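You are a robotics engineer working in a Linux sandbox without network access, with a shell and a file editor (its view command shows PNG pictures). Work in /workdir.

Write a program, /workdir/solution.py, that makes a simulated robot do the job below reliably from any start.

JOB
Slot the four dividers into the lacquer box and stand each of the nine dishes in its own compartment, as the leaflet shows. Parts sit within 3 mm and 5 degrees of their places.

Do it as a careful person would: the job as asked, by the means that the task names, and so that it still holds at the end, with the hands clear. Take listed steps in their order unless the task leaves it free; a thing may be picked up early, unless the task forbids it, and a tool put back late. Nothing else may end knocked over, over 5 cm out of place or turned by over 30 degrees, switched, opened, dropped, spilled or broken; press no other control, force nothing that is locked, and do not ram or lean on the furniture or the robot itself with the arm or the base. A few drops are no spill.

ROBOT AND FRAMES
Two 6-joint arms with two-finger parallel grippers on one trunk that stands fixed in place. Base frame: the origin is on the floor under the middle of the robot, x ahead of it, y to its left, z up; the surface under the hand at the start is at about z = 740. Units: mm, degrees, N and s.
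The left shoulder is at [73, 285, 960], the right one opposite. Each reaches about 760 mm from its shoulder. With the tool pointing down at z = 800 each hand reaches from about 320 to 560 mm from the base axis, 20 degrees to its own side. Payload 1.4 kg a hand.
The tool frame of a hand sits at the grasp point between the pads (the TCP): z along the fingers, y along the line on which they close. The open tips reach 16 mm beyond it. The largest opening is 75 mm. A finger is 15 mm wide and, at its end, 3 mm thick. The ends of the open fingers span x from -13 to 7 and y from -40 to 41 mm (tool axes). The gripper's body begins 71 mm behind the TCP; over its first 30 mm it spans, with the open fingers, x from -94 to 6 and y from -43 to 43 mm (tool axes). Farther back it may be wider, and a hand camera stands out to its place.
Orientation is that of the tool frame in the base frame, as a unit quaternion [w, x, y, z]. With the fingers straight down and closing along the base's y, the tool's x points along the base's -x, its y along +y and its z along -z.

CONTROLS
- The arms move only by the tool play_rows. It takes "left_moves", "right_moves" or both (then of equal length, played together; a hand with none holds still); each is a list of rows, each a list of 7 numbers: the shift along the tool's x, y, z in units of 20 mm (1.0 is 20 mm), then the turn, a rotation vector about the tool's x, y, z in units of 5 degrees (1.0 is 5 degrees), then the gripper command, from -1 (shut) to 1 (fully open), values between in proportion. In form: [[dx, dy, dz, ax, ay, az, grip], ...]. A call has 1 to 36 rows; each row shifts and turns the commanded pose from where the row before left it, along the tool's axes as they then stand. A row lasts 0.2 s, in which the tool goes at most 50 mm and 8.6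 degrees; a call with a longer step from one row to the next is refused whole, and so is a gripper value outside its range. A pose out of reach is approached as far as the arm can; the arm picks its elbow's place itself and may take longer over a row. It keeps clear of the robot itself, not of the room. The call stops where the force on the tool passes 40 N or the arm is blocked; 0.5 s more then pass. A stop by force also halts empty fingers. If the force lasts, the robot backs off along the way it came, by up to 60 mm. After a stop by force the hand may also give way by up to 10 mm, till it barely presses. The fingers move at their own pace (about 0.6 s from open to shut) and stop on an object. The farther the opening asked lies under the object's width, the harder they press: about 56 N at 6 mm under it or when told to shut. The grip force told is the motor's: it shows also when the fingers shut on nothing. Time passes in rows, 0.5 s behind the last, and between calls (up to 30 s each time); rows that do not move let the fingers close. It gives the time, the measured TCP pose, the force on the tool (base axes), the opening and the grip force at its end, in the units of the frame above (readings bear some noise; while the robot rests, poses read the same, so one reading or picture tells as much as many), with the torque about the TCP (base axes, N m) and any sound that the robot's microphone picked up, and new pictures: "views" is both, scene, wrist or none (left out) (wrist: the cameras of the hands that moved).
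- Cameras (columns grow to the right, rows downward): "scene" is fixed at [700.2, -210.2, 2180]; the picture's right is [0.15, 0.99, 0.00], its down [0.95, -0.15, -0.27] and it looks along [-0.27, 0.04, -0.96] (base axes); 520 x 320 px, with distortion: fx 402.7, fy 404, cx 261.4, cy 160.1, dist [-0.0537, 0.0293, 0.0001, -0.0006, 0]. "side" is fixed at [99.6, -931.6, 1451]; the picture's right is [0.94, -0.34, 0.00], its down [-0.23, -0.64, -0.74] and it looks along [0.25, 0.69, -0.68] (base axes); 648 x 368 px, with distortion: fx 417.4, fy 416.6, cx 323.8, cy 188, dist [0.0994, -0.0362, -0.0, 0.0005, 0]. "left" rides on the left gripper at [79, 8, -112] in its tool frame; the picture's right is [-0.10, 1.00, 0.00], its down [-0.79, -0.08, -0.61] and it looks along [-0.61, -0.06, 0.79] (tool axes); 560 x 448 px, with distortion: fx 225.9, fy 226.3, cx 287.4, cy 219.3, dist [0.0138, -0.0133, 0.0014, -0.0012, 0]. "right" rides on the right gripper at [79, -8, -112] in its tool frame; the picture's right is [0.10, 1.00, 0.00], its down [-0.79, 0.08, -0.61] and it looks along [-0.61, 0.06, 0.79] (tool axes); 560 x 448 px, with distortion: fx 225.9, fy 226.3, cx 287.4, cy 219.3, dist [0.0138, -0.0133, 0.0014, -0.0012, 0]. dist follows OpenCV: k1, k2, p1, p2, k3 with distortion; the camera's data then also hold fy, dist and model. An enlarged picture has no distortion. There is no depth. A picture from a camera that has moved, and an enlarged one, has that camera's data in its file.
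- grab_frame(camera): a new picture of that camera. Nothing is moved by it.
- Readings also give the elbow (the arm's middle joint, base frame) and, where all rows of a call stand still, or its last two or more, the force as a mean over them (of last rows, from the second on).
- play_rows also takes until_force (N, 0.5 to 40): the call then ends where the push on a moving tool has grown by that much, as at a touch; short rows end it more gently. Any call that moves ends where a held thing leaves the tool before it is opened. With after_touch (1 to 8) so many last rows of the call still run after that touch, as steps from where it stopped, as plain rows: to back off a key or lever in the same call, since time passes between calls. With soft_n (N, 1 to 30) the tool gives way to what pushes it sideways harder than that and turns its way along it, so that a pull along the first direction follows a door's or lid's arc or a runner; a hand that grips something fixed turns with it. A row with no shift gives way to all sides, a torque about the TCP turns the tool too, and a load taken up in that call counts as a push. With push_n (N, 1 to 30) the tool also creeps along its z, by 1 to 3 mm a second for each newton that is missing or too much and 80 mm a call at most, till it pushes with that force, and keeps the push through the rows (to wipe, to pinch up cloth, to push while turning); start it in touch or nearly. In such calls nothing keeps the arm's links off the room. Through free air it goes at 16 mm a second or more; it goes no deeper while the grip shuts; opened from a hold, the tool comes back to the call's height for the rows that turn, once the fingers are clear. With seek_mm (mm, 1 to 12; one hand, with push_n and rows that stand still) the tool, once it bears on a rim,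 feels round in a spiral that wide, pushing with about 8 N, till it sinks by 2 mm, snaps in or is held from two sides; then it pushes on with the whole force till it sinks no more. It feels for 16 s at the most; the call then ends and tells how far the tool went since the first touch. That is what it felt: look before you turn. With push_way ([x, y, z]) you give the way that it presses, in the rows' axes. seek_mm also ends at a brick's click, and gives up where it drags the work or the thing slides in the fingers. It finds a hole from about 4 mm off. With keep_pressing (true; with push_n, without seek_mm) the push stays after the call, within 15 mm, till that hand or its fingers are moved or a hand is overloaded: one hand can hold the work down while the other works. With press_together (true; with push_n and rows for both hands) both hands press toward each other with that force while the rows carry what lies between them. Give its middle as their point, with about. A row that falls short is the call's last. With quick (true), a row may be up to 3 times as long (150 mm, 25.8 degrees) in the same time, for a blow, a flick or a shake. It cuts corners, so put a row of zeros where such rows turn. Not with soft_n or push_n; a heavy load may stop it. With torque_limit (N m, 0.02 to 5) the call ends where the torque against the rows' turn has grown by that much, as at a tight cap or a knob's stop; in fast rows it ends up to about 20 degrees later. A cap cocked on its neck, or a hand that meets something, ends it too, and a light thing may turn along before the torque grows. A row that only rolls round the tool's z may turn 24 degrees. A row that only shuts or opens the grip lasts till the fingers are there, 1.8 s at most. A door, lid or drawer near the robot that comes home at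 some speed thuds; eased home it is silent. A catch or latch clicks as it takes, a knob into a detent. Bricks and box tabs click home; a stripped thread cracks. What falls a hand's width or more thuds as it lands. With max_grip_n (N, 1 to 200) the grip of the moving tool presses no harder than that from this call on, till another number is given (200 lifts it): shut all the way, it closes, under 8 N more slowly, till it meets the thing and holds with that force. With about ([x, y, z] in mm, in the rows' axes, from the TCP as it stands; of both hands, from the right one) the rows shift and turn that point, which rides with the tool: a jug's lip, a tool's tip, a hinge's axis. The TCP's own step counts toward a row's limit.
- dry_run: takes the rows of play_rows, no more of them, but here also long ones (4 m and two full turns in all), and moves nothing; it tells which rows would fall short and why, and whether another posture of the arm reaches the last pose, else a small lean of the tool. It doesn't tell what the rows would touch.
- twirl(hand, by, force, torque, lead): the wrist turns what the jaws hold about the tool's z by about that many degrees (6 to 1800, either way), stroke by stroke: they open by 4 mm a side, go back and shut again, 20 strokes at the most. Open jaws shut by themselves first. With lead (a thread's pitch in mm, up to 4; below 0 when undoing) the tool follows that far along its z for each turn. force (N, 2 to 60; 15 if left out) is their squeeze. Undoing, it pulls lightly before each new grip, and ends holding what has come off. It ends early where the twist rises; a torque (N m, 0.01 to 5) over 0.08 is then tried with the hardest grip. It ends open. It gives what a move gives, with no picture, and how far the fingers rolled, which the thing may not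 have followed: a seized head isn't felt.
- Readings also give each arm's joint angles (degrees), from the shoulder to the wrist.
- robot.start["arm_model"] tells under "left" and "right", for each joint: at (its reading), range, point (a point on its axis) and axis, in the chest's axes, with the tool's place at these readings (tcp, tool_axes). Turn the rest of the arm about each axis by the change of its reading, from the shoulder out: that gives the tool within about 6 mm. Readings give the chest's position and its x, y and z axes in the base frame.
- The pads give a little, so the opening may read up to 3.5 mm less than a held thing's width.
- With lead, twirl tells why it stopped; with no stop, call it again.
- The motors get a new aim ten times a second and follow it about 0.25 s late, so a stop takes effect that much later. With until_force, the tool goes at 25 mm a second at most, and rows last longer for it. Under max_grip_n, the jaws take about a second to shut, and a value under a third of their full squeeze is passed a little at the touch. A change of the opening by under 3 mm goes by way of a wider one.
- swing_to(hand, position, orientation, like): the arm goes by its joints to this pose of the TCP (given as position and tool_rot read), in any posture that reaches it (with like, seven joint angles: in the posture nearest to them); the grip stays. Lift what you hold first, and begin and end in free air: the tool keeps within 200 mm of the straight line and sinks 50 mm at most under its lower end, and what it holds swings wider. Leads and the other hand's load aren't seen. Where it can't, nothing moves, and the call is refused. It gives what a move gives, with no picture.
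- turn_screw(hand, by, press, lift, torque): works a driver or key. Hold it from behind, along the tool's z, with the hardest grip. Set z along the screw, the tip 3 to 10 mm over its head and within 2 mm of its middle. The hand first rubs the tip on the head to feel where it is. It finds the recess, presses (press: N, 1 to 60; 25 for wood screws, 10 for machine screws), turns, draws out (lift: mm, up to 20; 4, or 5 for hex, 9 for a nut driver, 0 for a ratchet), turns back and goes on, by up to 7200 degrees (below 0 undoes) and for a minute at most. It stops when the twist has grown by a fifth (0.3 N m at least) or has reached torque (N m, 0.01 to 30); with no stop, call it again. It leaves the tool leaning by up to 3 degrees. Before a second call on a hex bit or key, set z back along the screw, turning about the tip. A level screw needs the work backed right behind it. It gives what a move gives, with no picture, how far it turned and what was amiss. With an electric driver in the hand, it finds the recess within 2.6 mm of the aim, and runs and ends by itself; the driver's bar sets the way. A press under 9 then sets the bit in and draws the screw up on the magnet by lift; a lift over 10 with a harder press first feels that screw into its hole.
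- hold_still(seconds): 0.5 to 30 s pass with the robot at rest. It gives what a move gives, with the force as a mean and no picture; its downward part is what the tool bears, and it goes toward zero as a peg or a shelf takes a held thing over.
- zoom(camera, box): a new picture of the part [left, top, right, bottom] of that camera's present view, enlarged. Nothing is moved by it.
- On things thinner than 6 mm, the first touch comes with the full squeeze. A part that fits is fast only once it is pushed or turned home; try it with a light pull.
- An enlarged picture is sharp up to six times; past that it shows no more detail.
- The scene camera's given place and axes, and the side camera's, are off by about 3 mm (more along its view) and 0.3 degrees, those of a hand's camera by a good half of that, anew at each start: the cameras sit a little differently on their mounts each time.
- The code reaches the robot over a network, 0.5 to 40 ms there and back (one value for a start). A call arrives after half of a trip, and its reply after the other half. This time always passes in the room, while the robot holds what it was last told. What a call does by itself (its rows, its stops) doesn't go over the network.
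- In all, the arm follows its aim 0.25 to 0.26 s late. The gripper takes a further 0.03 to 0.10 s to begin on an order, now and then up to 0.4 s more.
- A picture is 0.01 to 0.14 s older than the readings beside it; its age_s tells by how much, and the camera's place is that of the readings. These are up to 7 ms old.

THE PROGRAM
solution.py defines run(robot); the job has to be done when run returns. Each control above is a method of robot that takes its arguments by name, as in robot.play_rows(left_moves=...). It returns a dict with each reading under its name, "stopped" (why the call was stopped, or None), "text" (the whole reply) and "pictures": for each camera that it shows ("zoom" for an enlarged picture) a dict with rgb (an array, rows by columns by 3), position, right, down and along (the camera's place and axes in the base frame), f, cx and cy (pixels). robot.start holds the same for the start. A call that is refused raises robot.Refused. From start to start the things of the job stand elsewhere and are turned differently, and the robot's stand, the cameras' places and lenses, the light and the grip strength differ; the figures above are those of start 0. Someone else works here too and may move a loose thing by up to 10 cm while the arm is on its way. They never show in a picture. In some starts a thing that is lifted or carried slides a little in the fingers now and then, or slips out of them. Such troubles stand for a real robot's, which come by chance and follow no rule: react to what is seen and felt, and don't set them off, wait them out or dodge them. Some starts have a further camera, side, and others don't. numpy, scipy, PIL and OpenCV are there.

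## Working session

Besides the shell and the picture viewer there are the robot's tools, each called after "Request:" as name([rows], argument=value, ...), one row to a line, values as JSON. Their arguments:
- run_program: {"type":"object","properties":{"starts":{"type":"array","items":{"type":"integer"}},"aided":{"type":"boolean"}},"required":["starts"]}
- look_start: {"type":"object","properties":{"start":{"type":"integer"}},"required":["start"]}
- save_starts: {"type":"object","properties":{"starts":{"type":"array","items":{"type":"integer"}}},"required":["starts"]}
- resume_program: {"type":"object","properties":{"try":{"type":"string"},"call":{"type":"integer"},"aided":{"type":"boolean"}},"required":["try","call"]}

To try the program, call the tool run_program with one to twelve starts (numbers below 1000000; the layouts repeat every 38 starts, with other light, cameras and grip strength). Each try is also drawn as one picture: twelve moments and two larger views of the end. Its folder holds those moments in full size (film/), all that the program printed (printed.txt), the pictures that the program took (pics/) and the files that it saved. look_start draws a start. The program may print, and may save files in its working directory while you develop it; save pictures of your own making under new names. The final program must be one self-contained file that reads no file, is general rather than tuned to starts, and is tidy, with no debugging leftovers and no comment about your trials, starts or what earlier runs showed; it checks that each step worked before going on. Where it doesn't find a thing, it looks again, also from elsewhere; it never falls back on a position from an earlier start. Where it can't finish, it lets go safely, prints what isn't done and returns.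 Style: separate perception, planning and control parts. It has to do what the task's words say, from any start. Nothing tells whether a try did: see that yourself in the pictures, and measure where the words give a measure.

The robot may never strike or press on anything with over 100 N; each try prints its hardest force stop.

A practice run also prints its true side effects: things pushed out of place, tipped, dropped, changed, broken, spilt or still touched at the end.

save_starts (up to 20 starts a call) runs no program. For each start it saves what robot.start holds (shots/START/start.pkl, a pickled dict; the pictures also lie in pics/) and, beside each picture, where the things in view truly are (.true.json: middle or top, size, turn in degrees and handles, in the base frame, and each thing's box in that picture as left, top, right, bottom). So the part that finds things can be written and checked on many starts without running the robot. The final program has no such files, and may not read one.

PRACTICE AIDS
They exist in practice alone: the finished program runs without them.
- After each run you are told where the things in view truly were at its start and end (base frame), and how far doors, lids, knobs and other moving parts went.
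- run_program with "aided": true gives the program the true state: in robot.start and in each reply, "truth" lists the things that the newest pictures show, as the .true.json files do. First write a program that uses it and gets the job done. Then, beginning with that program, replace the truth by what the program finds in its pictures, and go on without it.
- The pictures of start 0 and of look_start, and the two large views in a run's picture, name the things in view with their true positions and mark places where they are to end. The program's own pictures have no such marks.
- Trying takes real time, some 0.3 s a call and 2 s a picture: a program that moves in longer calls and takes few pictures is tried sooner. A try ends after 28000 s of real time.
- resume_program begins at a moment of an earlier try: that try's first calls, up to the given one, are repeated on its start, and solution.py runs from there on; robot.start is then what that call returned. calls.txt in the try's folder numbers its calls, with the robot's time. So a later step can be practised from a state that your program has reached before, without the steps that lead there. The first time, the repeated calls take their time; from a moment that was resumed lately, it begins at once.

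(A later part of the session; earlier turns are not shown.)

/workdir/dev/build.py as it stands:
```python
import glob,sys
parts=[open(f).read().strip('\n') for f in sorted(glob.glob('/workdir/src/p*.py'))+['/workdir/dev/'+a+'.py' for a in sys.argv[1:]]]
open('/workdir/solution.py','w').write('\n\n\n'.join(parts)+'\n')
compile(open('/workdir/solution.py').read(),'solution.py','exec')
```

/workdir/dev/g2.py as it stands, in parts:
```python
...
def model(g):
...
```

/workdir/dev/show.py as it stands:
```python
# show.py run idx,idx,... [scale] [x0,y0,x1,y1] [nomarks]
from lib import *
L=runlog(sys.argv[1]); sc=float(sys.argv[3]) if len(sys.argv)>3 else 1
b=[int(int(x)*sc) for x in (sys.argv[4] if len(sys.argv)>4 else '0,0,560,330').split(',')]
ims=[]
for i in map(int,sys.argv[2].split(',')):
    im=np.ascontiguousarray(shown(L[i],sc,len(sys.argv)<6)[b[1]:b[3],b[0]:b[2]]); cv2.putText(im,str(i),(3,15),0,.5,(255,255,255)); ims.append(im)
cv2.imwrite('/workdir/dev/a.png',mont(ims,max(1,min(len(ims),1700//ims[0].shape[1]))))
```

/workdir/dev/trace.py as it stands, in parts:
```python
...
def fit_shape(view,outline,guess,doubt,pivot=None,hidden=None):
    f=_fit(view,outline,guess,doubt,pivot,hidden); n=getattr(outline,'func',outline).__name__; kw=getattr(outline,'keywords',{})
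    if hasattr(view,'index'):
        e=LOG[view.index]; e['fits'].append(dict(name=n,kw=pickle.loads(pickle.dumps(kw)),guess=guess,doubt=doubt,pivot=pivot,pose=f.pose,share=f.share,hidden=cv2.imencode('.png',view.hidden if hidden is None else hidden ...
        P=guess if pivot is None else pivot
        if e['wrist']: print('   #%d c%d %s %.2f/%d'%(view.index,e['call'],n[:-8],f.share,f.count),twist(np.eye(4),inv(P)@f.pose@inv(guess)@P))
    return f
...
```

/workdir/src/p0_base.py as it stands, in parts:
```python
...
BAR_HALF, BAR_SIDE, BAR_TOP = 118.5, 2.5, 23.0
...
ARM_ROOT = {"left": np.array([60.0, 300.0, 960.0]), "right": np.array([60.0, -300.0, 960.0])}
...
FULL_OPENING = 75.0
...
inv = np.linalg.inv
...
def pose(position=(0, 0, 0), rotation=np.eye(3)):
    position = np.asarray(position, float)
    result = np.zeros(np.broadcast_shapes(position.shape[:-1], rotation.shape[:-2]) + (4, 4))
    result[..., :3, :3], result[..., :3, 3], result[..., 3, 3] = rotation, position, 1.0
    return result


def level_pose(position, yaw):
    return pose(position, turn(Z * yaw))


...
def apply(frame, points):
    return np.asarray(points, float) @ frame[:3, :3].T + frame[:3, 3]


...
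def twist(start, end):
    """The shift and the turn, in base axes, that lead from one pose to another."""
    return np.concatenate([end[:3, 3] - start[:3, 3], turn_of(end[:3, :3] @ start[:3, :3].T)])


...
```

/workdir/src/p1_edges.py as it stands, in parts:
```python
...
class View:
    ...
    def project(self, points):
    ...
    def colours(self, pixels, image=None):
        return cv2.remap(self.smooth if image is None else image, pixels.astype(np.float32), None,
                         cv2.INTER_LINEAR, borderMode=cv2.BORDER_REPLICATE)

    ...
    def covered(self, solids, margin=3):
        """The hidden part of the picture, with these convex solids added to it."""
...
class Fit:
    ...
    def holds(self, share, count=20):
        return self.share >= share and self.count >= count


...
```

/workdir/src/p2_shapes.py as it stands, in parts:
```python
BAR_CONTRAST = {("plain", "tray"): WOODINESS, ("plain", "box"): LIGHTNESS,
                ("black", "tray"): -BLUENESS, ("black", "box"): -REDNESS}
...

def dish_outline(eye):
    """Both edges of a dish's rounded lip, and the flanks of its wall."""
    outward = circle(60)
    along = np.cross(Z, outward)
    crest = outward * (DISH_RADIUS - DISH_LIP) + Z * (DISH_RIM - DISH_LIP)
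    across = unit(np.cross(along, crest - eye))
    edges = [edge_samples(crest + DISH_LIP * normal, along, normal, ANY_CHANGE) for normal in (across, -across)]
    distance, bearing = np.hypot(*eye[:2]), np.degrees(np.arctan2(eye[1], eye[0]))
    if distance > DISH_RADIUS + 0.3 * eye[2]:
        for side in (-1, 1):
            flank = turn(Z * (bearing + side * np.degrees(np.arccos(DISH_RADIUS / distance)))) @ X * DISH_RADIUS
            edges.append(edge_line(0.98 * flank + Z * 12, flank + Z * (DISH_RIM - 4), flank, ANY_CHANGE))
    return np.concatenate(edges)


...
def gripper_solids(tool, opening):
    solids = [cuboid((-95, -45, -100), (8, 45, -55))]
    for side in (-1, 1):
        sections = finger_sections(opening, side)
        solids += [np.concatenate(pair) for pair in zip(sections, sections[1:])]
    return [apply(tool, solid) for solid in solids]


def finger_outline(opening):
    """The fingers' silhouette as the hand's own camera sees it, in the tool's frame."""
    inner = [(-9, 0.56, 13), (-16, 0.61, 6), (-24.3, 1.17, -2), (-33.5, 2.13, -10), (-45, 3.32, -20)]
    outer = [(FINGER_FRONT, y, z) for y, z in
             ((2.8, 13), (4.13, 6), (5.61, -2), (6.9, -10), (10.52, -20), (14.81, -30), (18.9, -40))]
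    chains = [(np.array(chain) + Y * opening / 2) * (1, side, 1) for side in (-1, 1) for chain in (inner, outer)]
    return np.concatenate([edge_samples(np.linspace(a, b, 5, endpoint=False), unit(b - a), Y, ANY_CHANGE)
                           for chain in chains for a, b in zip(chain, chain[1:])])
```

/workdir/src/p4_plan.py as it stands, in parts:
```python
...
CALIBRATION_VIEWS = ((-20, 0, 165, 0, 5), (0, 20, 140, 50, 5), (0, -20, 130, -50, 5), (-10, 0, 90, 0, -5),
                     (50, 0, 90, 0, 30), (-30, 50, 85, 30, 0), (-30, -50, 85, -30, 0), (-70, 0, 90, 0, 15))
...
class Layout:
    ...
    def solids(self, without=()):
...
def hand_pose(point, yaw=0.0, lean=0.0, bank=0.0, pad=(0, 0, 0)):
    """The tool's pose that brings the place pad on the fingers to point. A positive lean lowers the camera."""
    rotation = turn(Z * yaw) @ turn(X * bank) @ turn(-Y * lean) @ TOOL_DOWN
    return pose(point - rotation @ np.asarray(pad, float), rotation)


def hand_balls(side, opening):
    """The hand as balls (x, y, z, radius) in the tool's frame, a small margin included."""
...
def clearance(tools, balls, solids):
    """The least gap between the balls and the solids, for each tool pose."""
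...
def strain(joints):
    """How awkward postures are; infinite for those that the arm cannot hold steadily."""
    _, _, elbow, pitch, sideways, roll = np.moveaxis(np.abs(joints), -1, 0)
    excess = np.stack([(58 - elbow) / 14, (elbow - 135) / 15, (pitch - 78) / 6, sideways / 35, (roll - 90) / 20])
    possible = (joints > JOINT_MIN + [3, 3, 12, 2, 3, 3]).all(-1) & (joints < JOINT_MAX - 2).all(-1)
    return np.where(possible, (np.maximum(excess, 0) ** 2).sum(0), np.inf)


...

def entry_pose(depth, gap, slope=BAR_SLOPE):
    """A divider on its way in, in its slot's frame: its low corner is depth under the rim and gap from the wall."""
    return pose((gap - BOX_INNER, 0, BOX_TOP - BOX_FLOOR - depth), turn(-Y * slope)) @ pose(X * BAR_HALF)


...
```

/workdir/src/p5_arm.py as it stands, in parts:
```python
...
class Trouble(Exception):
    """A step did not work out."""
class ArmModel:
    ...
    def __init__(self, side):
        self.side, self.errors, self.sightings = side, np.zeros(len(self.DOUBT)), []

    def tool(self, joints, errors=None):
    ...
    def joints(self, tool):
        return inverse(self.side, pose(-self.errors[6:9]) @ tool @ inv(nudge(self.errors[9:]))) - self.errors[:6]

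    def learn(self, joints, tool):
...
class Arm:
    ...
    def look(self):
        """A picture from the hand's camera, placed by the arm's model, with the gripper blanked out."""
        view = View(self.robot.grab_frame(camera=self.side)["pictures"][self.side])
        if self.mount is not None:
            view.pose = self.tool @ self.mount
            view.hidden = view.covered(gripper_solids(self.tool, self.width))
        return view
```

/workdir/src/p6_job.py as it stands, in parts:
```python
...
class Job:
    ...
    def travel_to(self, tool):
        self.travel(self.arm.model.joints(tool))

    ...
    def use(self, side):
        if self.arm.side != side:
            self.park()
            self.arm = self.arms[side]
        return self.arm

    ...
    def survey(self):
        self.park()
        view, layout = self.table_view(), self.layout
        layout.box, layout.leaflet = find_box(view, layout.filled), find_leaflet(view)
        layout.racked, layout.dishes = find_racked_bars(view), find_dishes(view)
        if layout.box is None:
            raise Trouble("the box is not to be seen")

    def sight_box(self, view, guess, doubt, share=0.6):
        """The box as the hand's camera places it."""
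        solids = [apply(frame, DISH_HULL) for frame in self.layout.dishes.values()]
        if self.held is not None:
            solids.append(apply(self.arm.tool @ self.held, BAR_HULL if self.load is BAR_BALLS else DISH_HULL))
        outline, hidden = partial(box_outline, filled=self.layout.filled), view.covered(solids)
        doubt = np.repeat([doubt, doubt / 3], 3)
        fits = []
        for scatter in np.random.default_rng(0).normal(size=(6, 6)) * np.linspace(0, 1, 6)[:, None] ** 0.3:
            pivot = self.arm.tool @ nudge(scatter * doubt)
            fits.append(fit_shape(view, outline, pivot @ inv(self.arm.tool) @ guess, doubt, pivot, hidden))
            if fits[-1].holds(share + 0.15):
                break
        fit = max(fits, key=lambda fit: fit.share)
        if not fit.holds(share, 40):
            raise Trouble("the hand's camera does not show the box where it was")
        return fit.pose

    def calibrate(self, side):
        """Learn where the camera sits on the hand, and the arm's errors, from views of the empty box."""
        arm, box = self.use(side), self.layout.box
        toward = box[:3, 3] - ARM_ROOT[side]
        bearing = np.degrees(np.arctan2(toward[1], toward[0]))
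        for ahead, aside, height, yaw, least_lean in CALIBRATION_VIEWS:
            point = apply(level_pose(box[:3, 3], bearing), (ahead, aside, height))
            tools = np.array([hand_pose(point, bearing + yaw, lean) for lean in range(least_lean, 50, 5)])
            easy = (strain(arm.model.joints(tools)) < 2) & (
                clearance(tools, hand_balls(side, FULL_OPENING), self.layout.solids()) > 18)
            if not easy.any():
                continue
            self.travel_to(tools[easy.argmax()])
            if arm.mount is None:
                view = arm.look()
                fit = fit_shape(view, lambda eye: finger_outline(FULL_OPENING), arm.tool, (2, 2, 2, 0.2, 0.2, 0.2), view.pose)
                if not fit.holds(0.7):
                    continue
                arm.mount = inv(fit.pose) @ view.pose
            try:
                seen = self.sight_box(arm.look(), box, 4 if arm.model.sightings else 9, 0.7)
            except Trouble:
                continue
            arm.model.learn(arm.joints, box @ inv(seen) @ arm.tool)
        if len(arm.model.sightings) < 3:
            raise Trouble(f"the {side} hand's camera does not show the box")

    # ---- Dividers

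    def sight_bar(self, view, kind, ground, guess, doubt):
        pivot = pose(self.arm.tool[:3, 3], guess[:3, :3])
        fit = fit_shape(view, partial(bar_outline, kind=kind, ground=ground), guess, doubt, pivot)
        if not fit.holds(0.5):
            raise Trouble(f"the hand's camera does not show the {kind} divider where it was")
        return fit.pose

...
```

View /workdir/runs/011_start3/film.png

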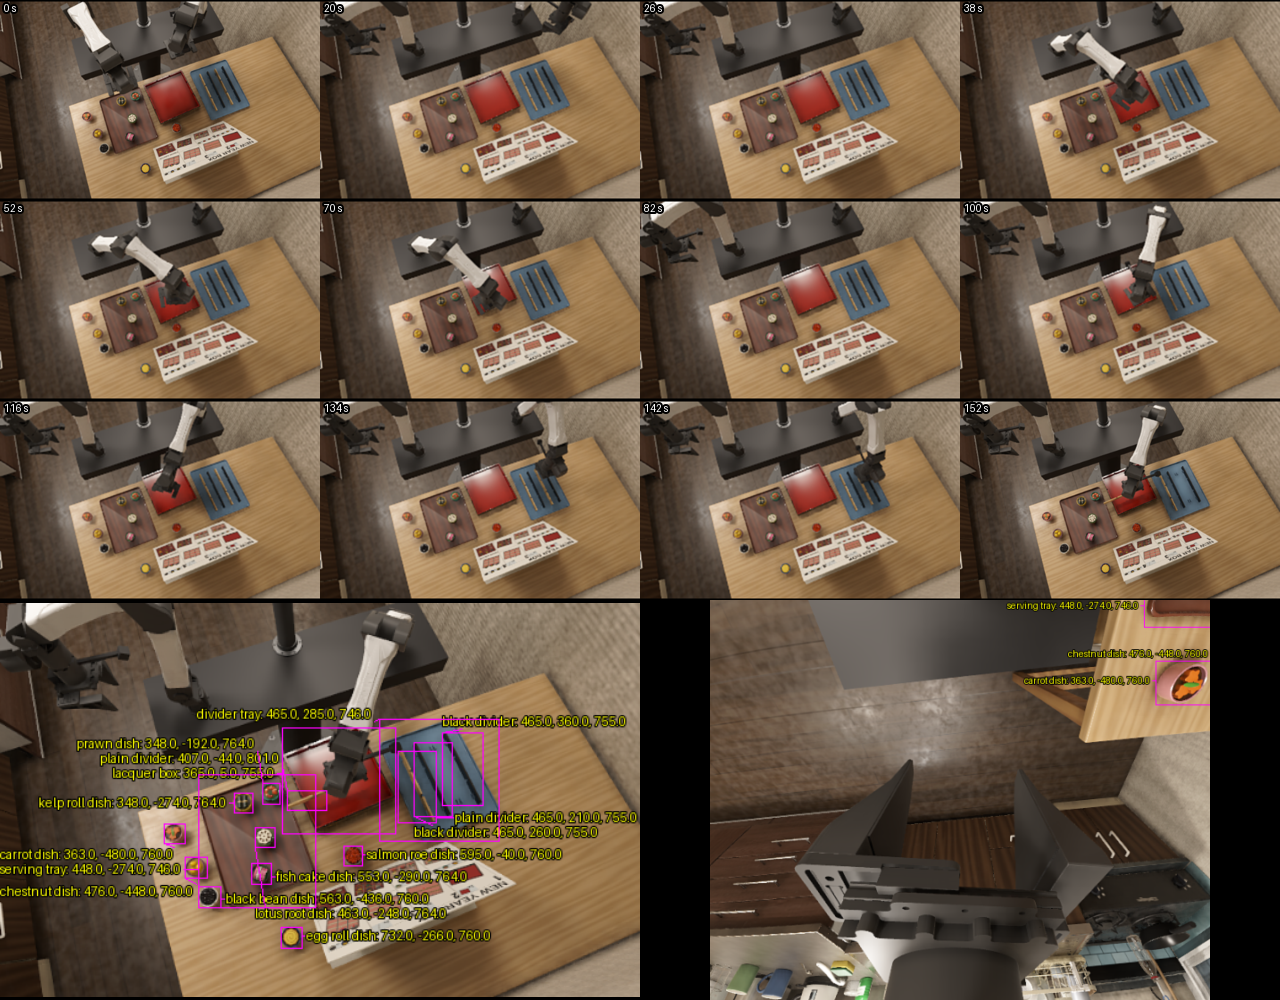

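```bash
cd /workdir && grep -v '^ *$' runs/011_start3/printed.txt | cut -c1-170 | tail -n +71 | head -24; cd dev; python3 show.py '011*' 19,20,21 1 
```

```text
CAL left 7 [  1.01   0.12   0.05  -3.09  -0.3   -0.7   37.02 -11.96  -1.3   -0.52  -0.47  -0.87   0.01   0.18   0.03]
FETCH plain c54 left lean 0 cost 0.4 firm 1 yaw 0>180 at [-55.   0.  17.]
   #19 c56 bar 0.77/215 [ 7.54  1.62  0.48 -0.06 -0.07  0.47]
      step [ 0.44  3.42  0.   -3.95 -0.28  0.  ] miss [ 0.95 -0.59 -0.23  0.01 -0.75 -0.04] F [0. 0. 0.]
      step [ 0.1   3.8   0.   -2.77  0.    0.  ] miss [0.86 0.53 0.43 0.06 0.25 0.23] F [-0.  0.  1.]
   #20 c59 bar 0.68/172 [ 0.39 -1.18 -0.26 -0.12  0.02 -0.1 ]
      step [-0.3  0.   0.   0.   0.   0. ] miss [ 0.66 -0.86  0.62  0.18  0.26 -0.22] F [-1.  0. -0.]
      step [ 0.24  0.    0.    0.   -0.17  0.  ] miss [ 0.73 -0.11  0.71 -0.04  0.22  0.14] F [-0.  0.  0.]
   #21 c62 bar 0.71/172 [ 0.11  0.75 -0.13 -0.09  0.02  0.11]
   grip 0 -> 4.2
      step [ 0.   -2.25  0.    1.84  0.    0.  ] miss [-0.48 -0.2  -2.12  0.   -0.39 -0.02] F [ 2. -0.  0.]
      step [ 0.12 -3.9  -2.44  6.54  0.   -0.16] miss [ 1.3   1.39  1.66 -0.07  0.07  0.12] F [-0. -1.  0.]
INSERT c65
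   #22 c67 bar 0.27/81 [ 2.58  0.12 -0.01 -0.08 -0.   -0.16]
TROUBLE c67 the hand's camera does not show the plain divider where it was
Traceback (most recent call last):
  File "solution.py", line 1337, in run
    try: _run(Spy(robot))
         ~~~~^^^^^^^^^^^^
  File "solution.py", line 1282, in run
    Job(robot).work()
    ~~~~~~~~~~~~~~~^^
  File "solution.py", line 1275, in work
    self.set_bar(kind, slot)
```

View /workdir/dev/a.png

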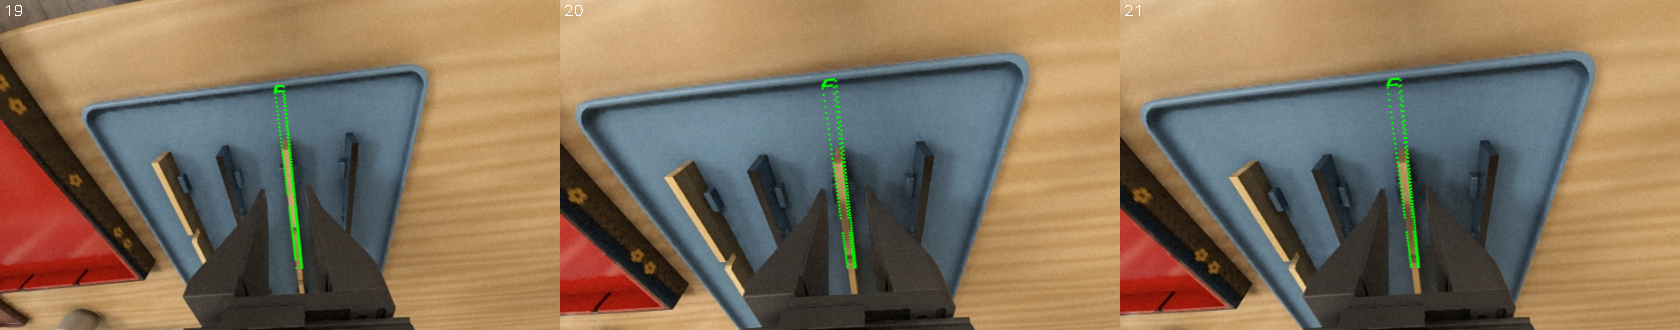

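```bash
cd /workdir && python3 - <<'E'
s=open('src/p6_job.py').read()
a=s.index('    def calibrate'); b=s.index('    # ---- Dividers')
s=s[:a]+'''    def calibrate(self, side):
        """Learn the arm's errors from views of the box. They count only if the box has stayed in its place."""
        arm = self.use(side)
        for _ in range(4):
            box, misses = self.layout.box, 0
            arm.model.forget()
            for tool in calibration_poses(arm.model, self.layout):
                self.travel_to(tool)
                try:
                    seen = self.sight_box(arm.look(), box, 4 if arm.model.sightings else 9, 0.68)
                    arm.model.learn(arm.joints, box @ inv(seen) @ arm.tool)
                except Trouble:
                    misses += 1
                    if misses > 2:
                        break
            self.survey()
            if len(arm.model.sightings) >= 4 and np.all(np.abs(twist(box, self.layout.box)) < (2, 2, 2, 1, 1, 0.6)):
                return
        raise Trouble(f"the {side} hand's camera does not show the box")

'''+s[b:]
s=s.replace('''            if fits[-1].holds(share + 0.15):
                break
        fit = max(fits, key=lambda fit: fit.share)
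''','''            fit = max(fits, key=lambda fit: fit.share)
            if fit.holds(0.85) or fit.holds(share) and sum(other.share > fit.share - 0.02 for other in fits) > 1:
                break
''')
s=s.replace("if not fit.holds(0.5):\n            raise Trouble(f\"the hand's camera does not show the {kind}","if not (fit.holds(0.5) and bar_ends_there(view, fit.pose, kind, ground)):\n            raise Trouble(f\"the hand's camera does not show the {kind}")
open('src/p6_job.py','w').write(s)

s=open('src/p5_arm.py').read()
s=s.replace('''        self.side, self.errors, self.sightings = side, np.zeros(len(self.DOUBT)), []
''','''        self.side = side
        self.forget()

    def forget(self):
        self.errors, self.sightings = np.zeros(len(self.DOUBT)), []
''')
a=s.index('        if self.mount is not None:')
s=s[:a]+'''        if self.mount is None:
            fit = fit_shape(view, partial(finger_outline, opening=self.opening), self.tool, (2, 2, 2, 0.2, 0.2, 0.2), view.pose)
            if not fit.holds(0.7):
                raise Trouble(f"the {self.side} hand's camera does not show the fingers")
            self.mount = inv(fit.pose) @ view.pose
        view.pose = self.tool @ self.mount
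        view.hidden = view.covered(gripper_solids(self.tool, self.width))
        return view
'''
open('src/p5_arm.py','w').write(s)

s=open('src/p4_plan.py').read()
s=s.replace('''def entry_pose''','''def calibration_poses(model, layout):
    toward = layout.box[:3, 3] - ARM_ROOT[model.side]
    bearing = np.degrees(np.arctan2(toward[1], toward[0]))
    for ahead, aside, height, yaw, least_lean in CALIBRATION_VIEWS:
        point = apply(level_pose(layout.box[:3, 3], bearing), (ahead, aside, height))
        tools = np.array([hand_pose(point, bearing + yaw, lean) for lean in range(least_lean, 50, 5)])
        easy = (strain(model.joints(tools)) < 2) & (
            clearance(tools, hand_balls(model.side, FULL_OPENING), layout.solids()) > 18)
        if easy.any():
            yield tools[easy.argmax()]


def entry_pose''')
open('src/p4_plan.py','w').write(s)

s=open('src/p2_shapes.py').read()
s=s.replace("def finger_outline(opening)","def finger_outline(eye, opening)")
s=s.replace('''def dish_outline''','''def bar_ends_there(view, bar, kind, ground):
    """Whether the divider's colour stops at its near end. Its long edges fit as well when it lies farther along."""
    inside = np.linspace((3 - BAR_HALF, 0, BAR_TOP), (8 - BAR_HALF, 0, BAR_TOP), 5)
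    end_face_shows = apply(inv(bar), view.pose[:3, 3])[0] < -BAR_HALF
    beyond = inside - 11 * X - Z * BAR_TOP * end_face_shows
    on, off = np.median(view.colours(view.project(apply(bar, np.stack([inside, beyond])))), 1)
    return (on - off) @ BAR_CONTRAST[kind, ground] > 12


def dish_outline''')
open('src/p2_shapes.py','w').write(s)
E
python3 dev/build.py trace
```

```text
(no output)
```

Request:
run_program(starts=[3], aided=true)

```text
start 3: the program ran to its end; ended at 401 s after 242 calls; force stops 0; side effects: osechi black2 is still touched; picture: runs/012_start3/film.png
truly, at the start (base frame, mm): lacquer box middle [415.0, 1.0, 755.0], turned -87.0 degrees; plain divider middle [465.0, 310.0, 755.0], turned 0.0 degrees; black divider middle [465.0, 360.0, 755.0], turned 0.0 degrees; plain divider middle [465.0, 210.0, 755.0], turned 0.0 degrees; black divider middle [465.0, 260.0, 755.0], turned 0.0 degrees; black bean dish middle [563.0, -436.0, 760.0], turned 100.0 degrees; egg roll dish middle [732.0, -266.0, 760.0], turned -129.0 degrees; kelp roll dish middle [348.0, -274.0, 764.0], turned -16.0 degrees; fish cake dish middle [553.0, -290.0, 764.0], turned -40.0 degrees; prawn dish middle [348.0, -192.0, 764.0], turned 58.0 degrees; chestnut dish middle [476.0, -448.0, 760.0], turned 53.0 degrees; lotus root dish middle [463.0, -248.0, 764.0], turned -166.0 degrees; salmon roe dish middle [595.0, -40.0, 760.0], turned 117.0 degrees; carrot dish middle [363.0, -480.0, 760.0], turned 106.0 degrees; serving tray middle [448.0, -274.0, 746.0], turned -90.0 degrees; divider tray middle [465.0, 285.0, 746.0], turned -90.0 degrees
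truly, at the end (base frame, mm): lacquer box middle [415.0, 1.0, 755.0], turned -87.0 degrees; plain divider middle [455.0, 3.0, 758.0], turned -87.0 degrees; black divider middle [415.0, -39.0, 780.0], turned 5.0 degrees; plain divider middle [382.0, -4.0, 770.0], turned -86.0 degrees; black divider middle [427.0, 41.0, 803.0], turned 3.0 degrees; black bean dish middle [563.0, -436.0, 760.0], turned 100.0 degrees; egg roll dish middle [732.0, -266.0, 760.0], turned -129.0 degrees; kelp roll dish middle [348.0, -274.0, 764.0], turned -16.0 degrees; fish cake dish middle [553.0, -290.0, 764.0], turned -40.0 degrees; prawn dish middle [348.0, -192.0, 764.0], turned 58.0 degrees; chestnut dish middle [476.0, -448.0, 760.0], turned 53.0 degrees; lotus root dish middle [463.0, -248.0, 764.0], turned -166.0 degrees; salmon roe dish middle [595.0, -40.0, 760.0], turned 117.0 degrees; carrot dish middle [363.0, -480.0, 760.0], turned 106.0 degrees; divider tray middle [465.0, 285.0, 746.0], turned -90.0 degrees; serving tray middle [448.0, -274.0, 746.0], turned -90.0 degrees
```

```bash
cd /workdir; grep -v '^ *$' runs/012_start3/printed.txt | cut -c1-150 | sed -n '/FETCH/,$p' | head -64
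```

```text
FETCH plain c74 left lean 0 cost 0.5 firm 1 yaw 0>180 at [-55.   0.  17.]
   #19 c76 bar 1.00/226 [-1.63  5.01  1.22  0.14  0.01  0.04]
      step [ 0.65  1.83  2.29 -4.28  0.79 -0.19] miss [ 2.05  0.05  0.29 -0.23 -0.19 -0.02] F [-1. -0.  0.]
      step [ 0.    2.5   1.67 -3.99  0.    0.  ] miss [ 0.05  0.68  0.92 -0.24  0.   -0.02] F [-2.  0.  0.]
   #20 c79 bar 0.83/172 [-0.25 -0.9  -0.31 -0.11  0.   -0.26]
      step [-0.25  0.17  0.    0.    0.    0.  ] miss [-0.08  0.31  0.95 -0.08  0.13  0.02] F [-2.  0. -0.]
   #21 c81 bar 0.88/172 [ 0.3  -1.23 -0.29 -0.12  0.01 -0.22]
      step [-0.25  0.17  0.   -0.25  0.    0.  ] miss [-1.36 -0.29 -1.25  0.05  0.45 -0.03] F [-2.  0.  1.]
      step [ 0.   -0.23  0.   -0.17  0.    0.  ] miss [-0.12  0.23 -1.62  0.19  0.12  0.  ] F [1. 1. 0.]
      step [ 0.   -0.25  0.    0.16 -0.11  0.  ] miss [-0.47  0.78 -1.33  0.18  0.15  0.1 ] F [2. 0. 0.]
      step [ 0.   -0.2   0.    0.   -0.25  0.  ] miss [-0.72  0.44 -1.45  0.13  0.28  0.06] F [-3. -0.  0.]
      step [ 0.   -0.24  0.    0.   -0.15  0.  ] miss [-0.59  0.81 -1.36  0.05  0.25  0.13] F [ 0. -0. -1.]
   #22 c87 bar 0.96/168 [ 0.12  0.92 -0.36 -0.13  0.    0.35]
   grip 0 -> 4.2
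      step [ 0.   -2.05  0.    1.69  0.    0.  ] miss [ 0.71 -0.33  0.15  0.1  -0.65 -0.07] F [ 1. -0.  0.]
      step [ 0.19 -3.15 -2.89  6.26 -0.32  0.  ] miss [ 0.97  0.96  0.86 -0.21  0.3   0.08] F [-0. -0.  1.]
INSERT c90
   #23 c92 bar 0.98/81 [ 0.74  0.03 -0.01 -0.17  0.03 -0.16]
   #23 c92 box 0.94/357 [-0.15  0.77  0.6   0.09  0.2   0.16]
      step [ 2.14 -5.14 13.13 -9.41 -2.21 -2.27] miss [-0.2   1.59 -0.89  0.33 -0.09  0.36] F [-0. -0.  0.]
      step [-0.17  0.    0.    0.34  0.   -0.19] miss [ 0.3   1.15 -0.7   0.29  0.04  0.03] F [-0.  0. -1.]
   #24 c95 box 0.93/274 [-0.38 -1.2   0.48 -0.05  0.21  0.02]
      step [-0.16  0.46  0.    0.    0.    0.18] miss [ 0.11  1.46  2.88  0.1  -0.15  0.22] F [ 1. -0. -1.]
      step [-0.13  0.39  0.    0.    0.    0.  ] miss [ 0.48  0.63  3.07 -0.06 -0.02  0.13] F [-4.  3. -0.]
      step [ 0.    0.33  0.    0.   -0.1  -0.17] miss [ 0.05 -1.12 -1.46 -0.81  0.04 -0.03] F [-3.  3. -1.]
      step [ 0.   -0.23  0.    0.    0.23  0.  ] miss [-1.04 -1.33  0.02 -0.81  0.43 -0.05] F [-2.  2. -0.]
      step [ 0.    0.    0.   -0.38  0.    0.  ] miss [-0.56 -1.04  0.3  -0.66  0.39 -0.1 ] F [ 1. -1.  0.]
   #25 c101 box 0.93/270 [-0.86 -0.35 -0.18 -0.08 -0.    0.01]
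      step [ 0.    0.    0.   -0.36 -0.14  0.13] miss [-1.06 -0.15 -0.53 -0.7   0.26 -0.15] F [-0. -0. -0.]
      step [-0.06  0.    0.   -0.23  0.    0.24] miss [-0.08 -0.93 -0.52 -0.66  0.22  0.05] F [-1.  0. -1.]
      step [ 0.    0.    0.   -0.18  0.14  0.  ] miss [ 0.17 -1.13 -0.49 -0.62  0.17  0.11] F [ 3. -1. -1.]
      step [ 0.    0.    0.   -0.19  0.23  0.  ] miss [ 0.32 -0.76 -0.23 -0.49  0.23  0.05] F [ 3. -1.  0.]
      step [ 0.07  0.    0.    0.    0.   -0.18] miss [-0.02 -1.04 -1.58 -0.5   0.24  0.06] F [ 1. -0. -1.]
   #26 c107 box 0.94/269 [ 0.07 -0.13  0.1  -0.   -0.05 -0.03]
      step [ 0.07 -0.23  0.    0.    0.    0.  ] miss [ 0.25 -0.94  1.01 -0.4   0.22 -0.11] F [-4.  3. -1.]
      step [ 0.11  0.    0.   -0.18  0.    0.  ] miss [ 0.01  0.19  1.26 -0.17  0.13 -0.02] F [-1.  1. -1.]
      step [0.   0.   0.   0.   0.   0.05] miss [-0.12  0.39  1.6  -0.13  0.11  0.  ] F [ 2. -2. -0.]
      step [ 0.    0.    0.    0.   -0.12  0.  ] miss [-0.39  0.27  1.48 -0.25  0.07  0.07] F [-2.  1. -1.]
      step [ 0.    0.    0.    0.   -0.15  0.  ] miss [-0.11 -0.13  1.79 -0.32  0.05  0.03] F [ 1. -2.  1.]
   #27 c113 box 0.93/271 [ 0.63  0.53 -0.07 -0.09 -0.04 -0.07]
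      step [ 0.09  0.    0.    0.    0.   -0.09] miss [-0.35 -1.    1.2  -0.55  0.18 -0.07] F [-0. -0. -0.]
      step [ 0.    0.    0.   -0.23  0.    0.  ] miss [ 0.28 -0.82  1.72 -0.51  0.26 -0.18] F [-3.  2. -1.]
      step [ 0.2   0.    0.   -0.18 -0.24  0.  ] miss [ 0.19  0.2   1.9  -0.49 -0.12  0.04] F [ 1. -1. -1.]
      step [0.   0.14 0.   0.   0.   0.  ] miss [ 0.22  0.55  2.94 -0.59 -0.17  0.12] F [-3.  2.  0.]
      step [ 0.    0.27  0.    0.    0.   -0.1 ] miss [ 0.01  0.82  1.93 -0.65 -0.12 -0.18] F [-2.  1.  0.]
   #28 c119 box 0.93/271 [ 0.44  0.21 -0.    0.1   0.05 -0.  ]
      step [0.   0.2  0.   0.   0.   0.15] miss [ 0.01  0.7   1.06 -0.53 -0.17 -0.03] F [-1.  0. -0.]
      step [0.   0.   0.   0.   0.   0.17] miss [ 0.31  0.57  1.07 -0.51 -0.2   0.03] F [-1.  0.  0.]
      step [0.   0.16 0.   0.   0.   0.  ] miss [ 0.44  0.06  0.36 -0.58 -0.16 -0.01] F [-2.  2. -0.]
      step [0.   0.   0.   0.   0.12 0.  ] miss [ 0.79  0.27  0.28 -0.48 -0.13 -0.06] F [-1.  1.  0.]
      step [0.   0.   0.   0.   0.2  0.18] miss [ 0.51  0.24  0.25 -0.51 -0.12 -0.03] F [-2.  2. -0.]
      step [ 0.    1.12  0.   -0.69  0.    0.  ] miss [ 0.67 -0.26 -0.71 -0.96  0.22 -0.05] F [-6.  4. -0.]
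   #29 c126 box 0.94/257 [-0.89 -0.32 -0.2   0.06 -0.03  0.01]
      step [ 0.24  0.    0.    0.36  0.   -0.2 ] miss [ 1.04  0.94  0.01 -0.96  0.3  -0.04] F [-0.  0. -1.]
   #30 c128 box 0.94/256 [ 0.9   0.59  0.31 -0.04  0.03 -0.09]
      step [ 0.17  1.76  0.   -0.99  0.    0.  ] miss [ 1.99 -0.34  1.82 -1.37  0.47 -0.02] F [-4.  3.  1.]
   #31 c130 box 0.91/232 [-0.15 -0.23  0.13  0.02  0.03  0.01]
      step [-1.11  1.52  0.   -1.22  2.95  1.15] miss [ 0.28  0.54  6.94  0.04 -0.5  -0.06] F [-5.  4.  1.]
   #32 c132 box 0.92/225 [-0.14  0.35  0.17 -0.09 -0.03  0.04]
   grip 14 -> 14.0
      step [ 0.   -2.93 -4.11  7.04  0.    0.  ] miss [-1.22  0.89  5.34 -0.07 -0.03  0.08] F [0. 1. 0.]
FETCH plain c134 left lean 0 cost 0.4 firm 1 yaw 0>180 at [-55.   0.  17.]
   #33 c136 bar 1.00/233 [-0.83  3.02  1.19  0.15 -0.01 -0.04]
      step [ 0.46  2.21  2.17 -3.86  0.   -0.66] miss [-1.56  0.26 -0.37 -0.08  0.14  0.18] F [0. 1. 0.]
```

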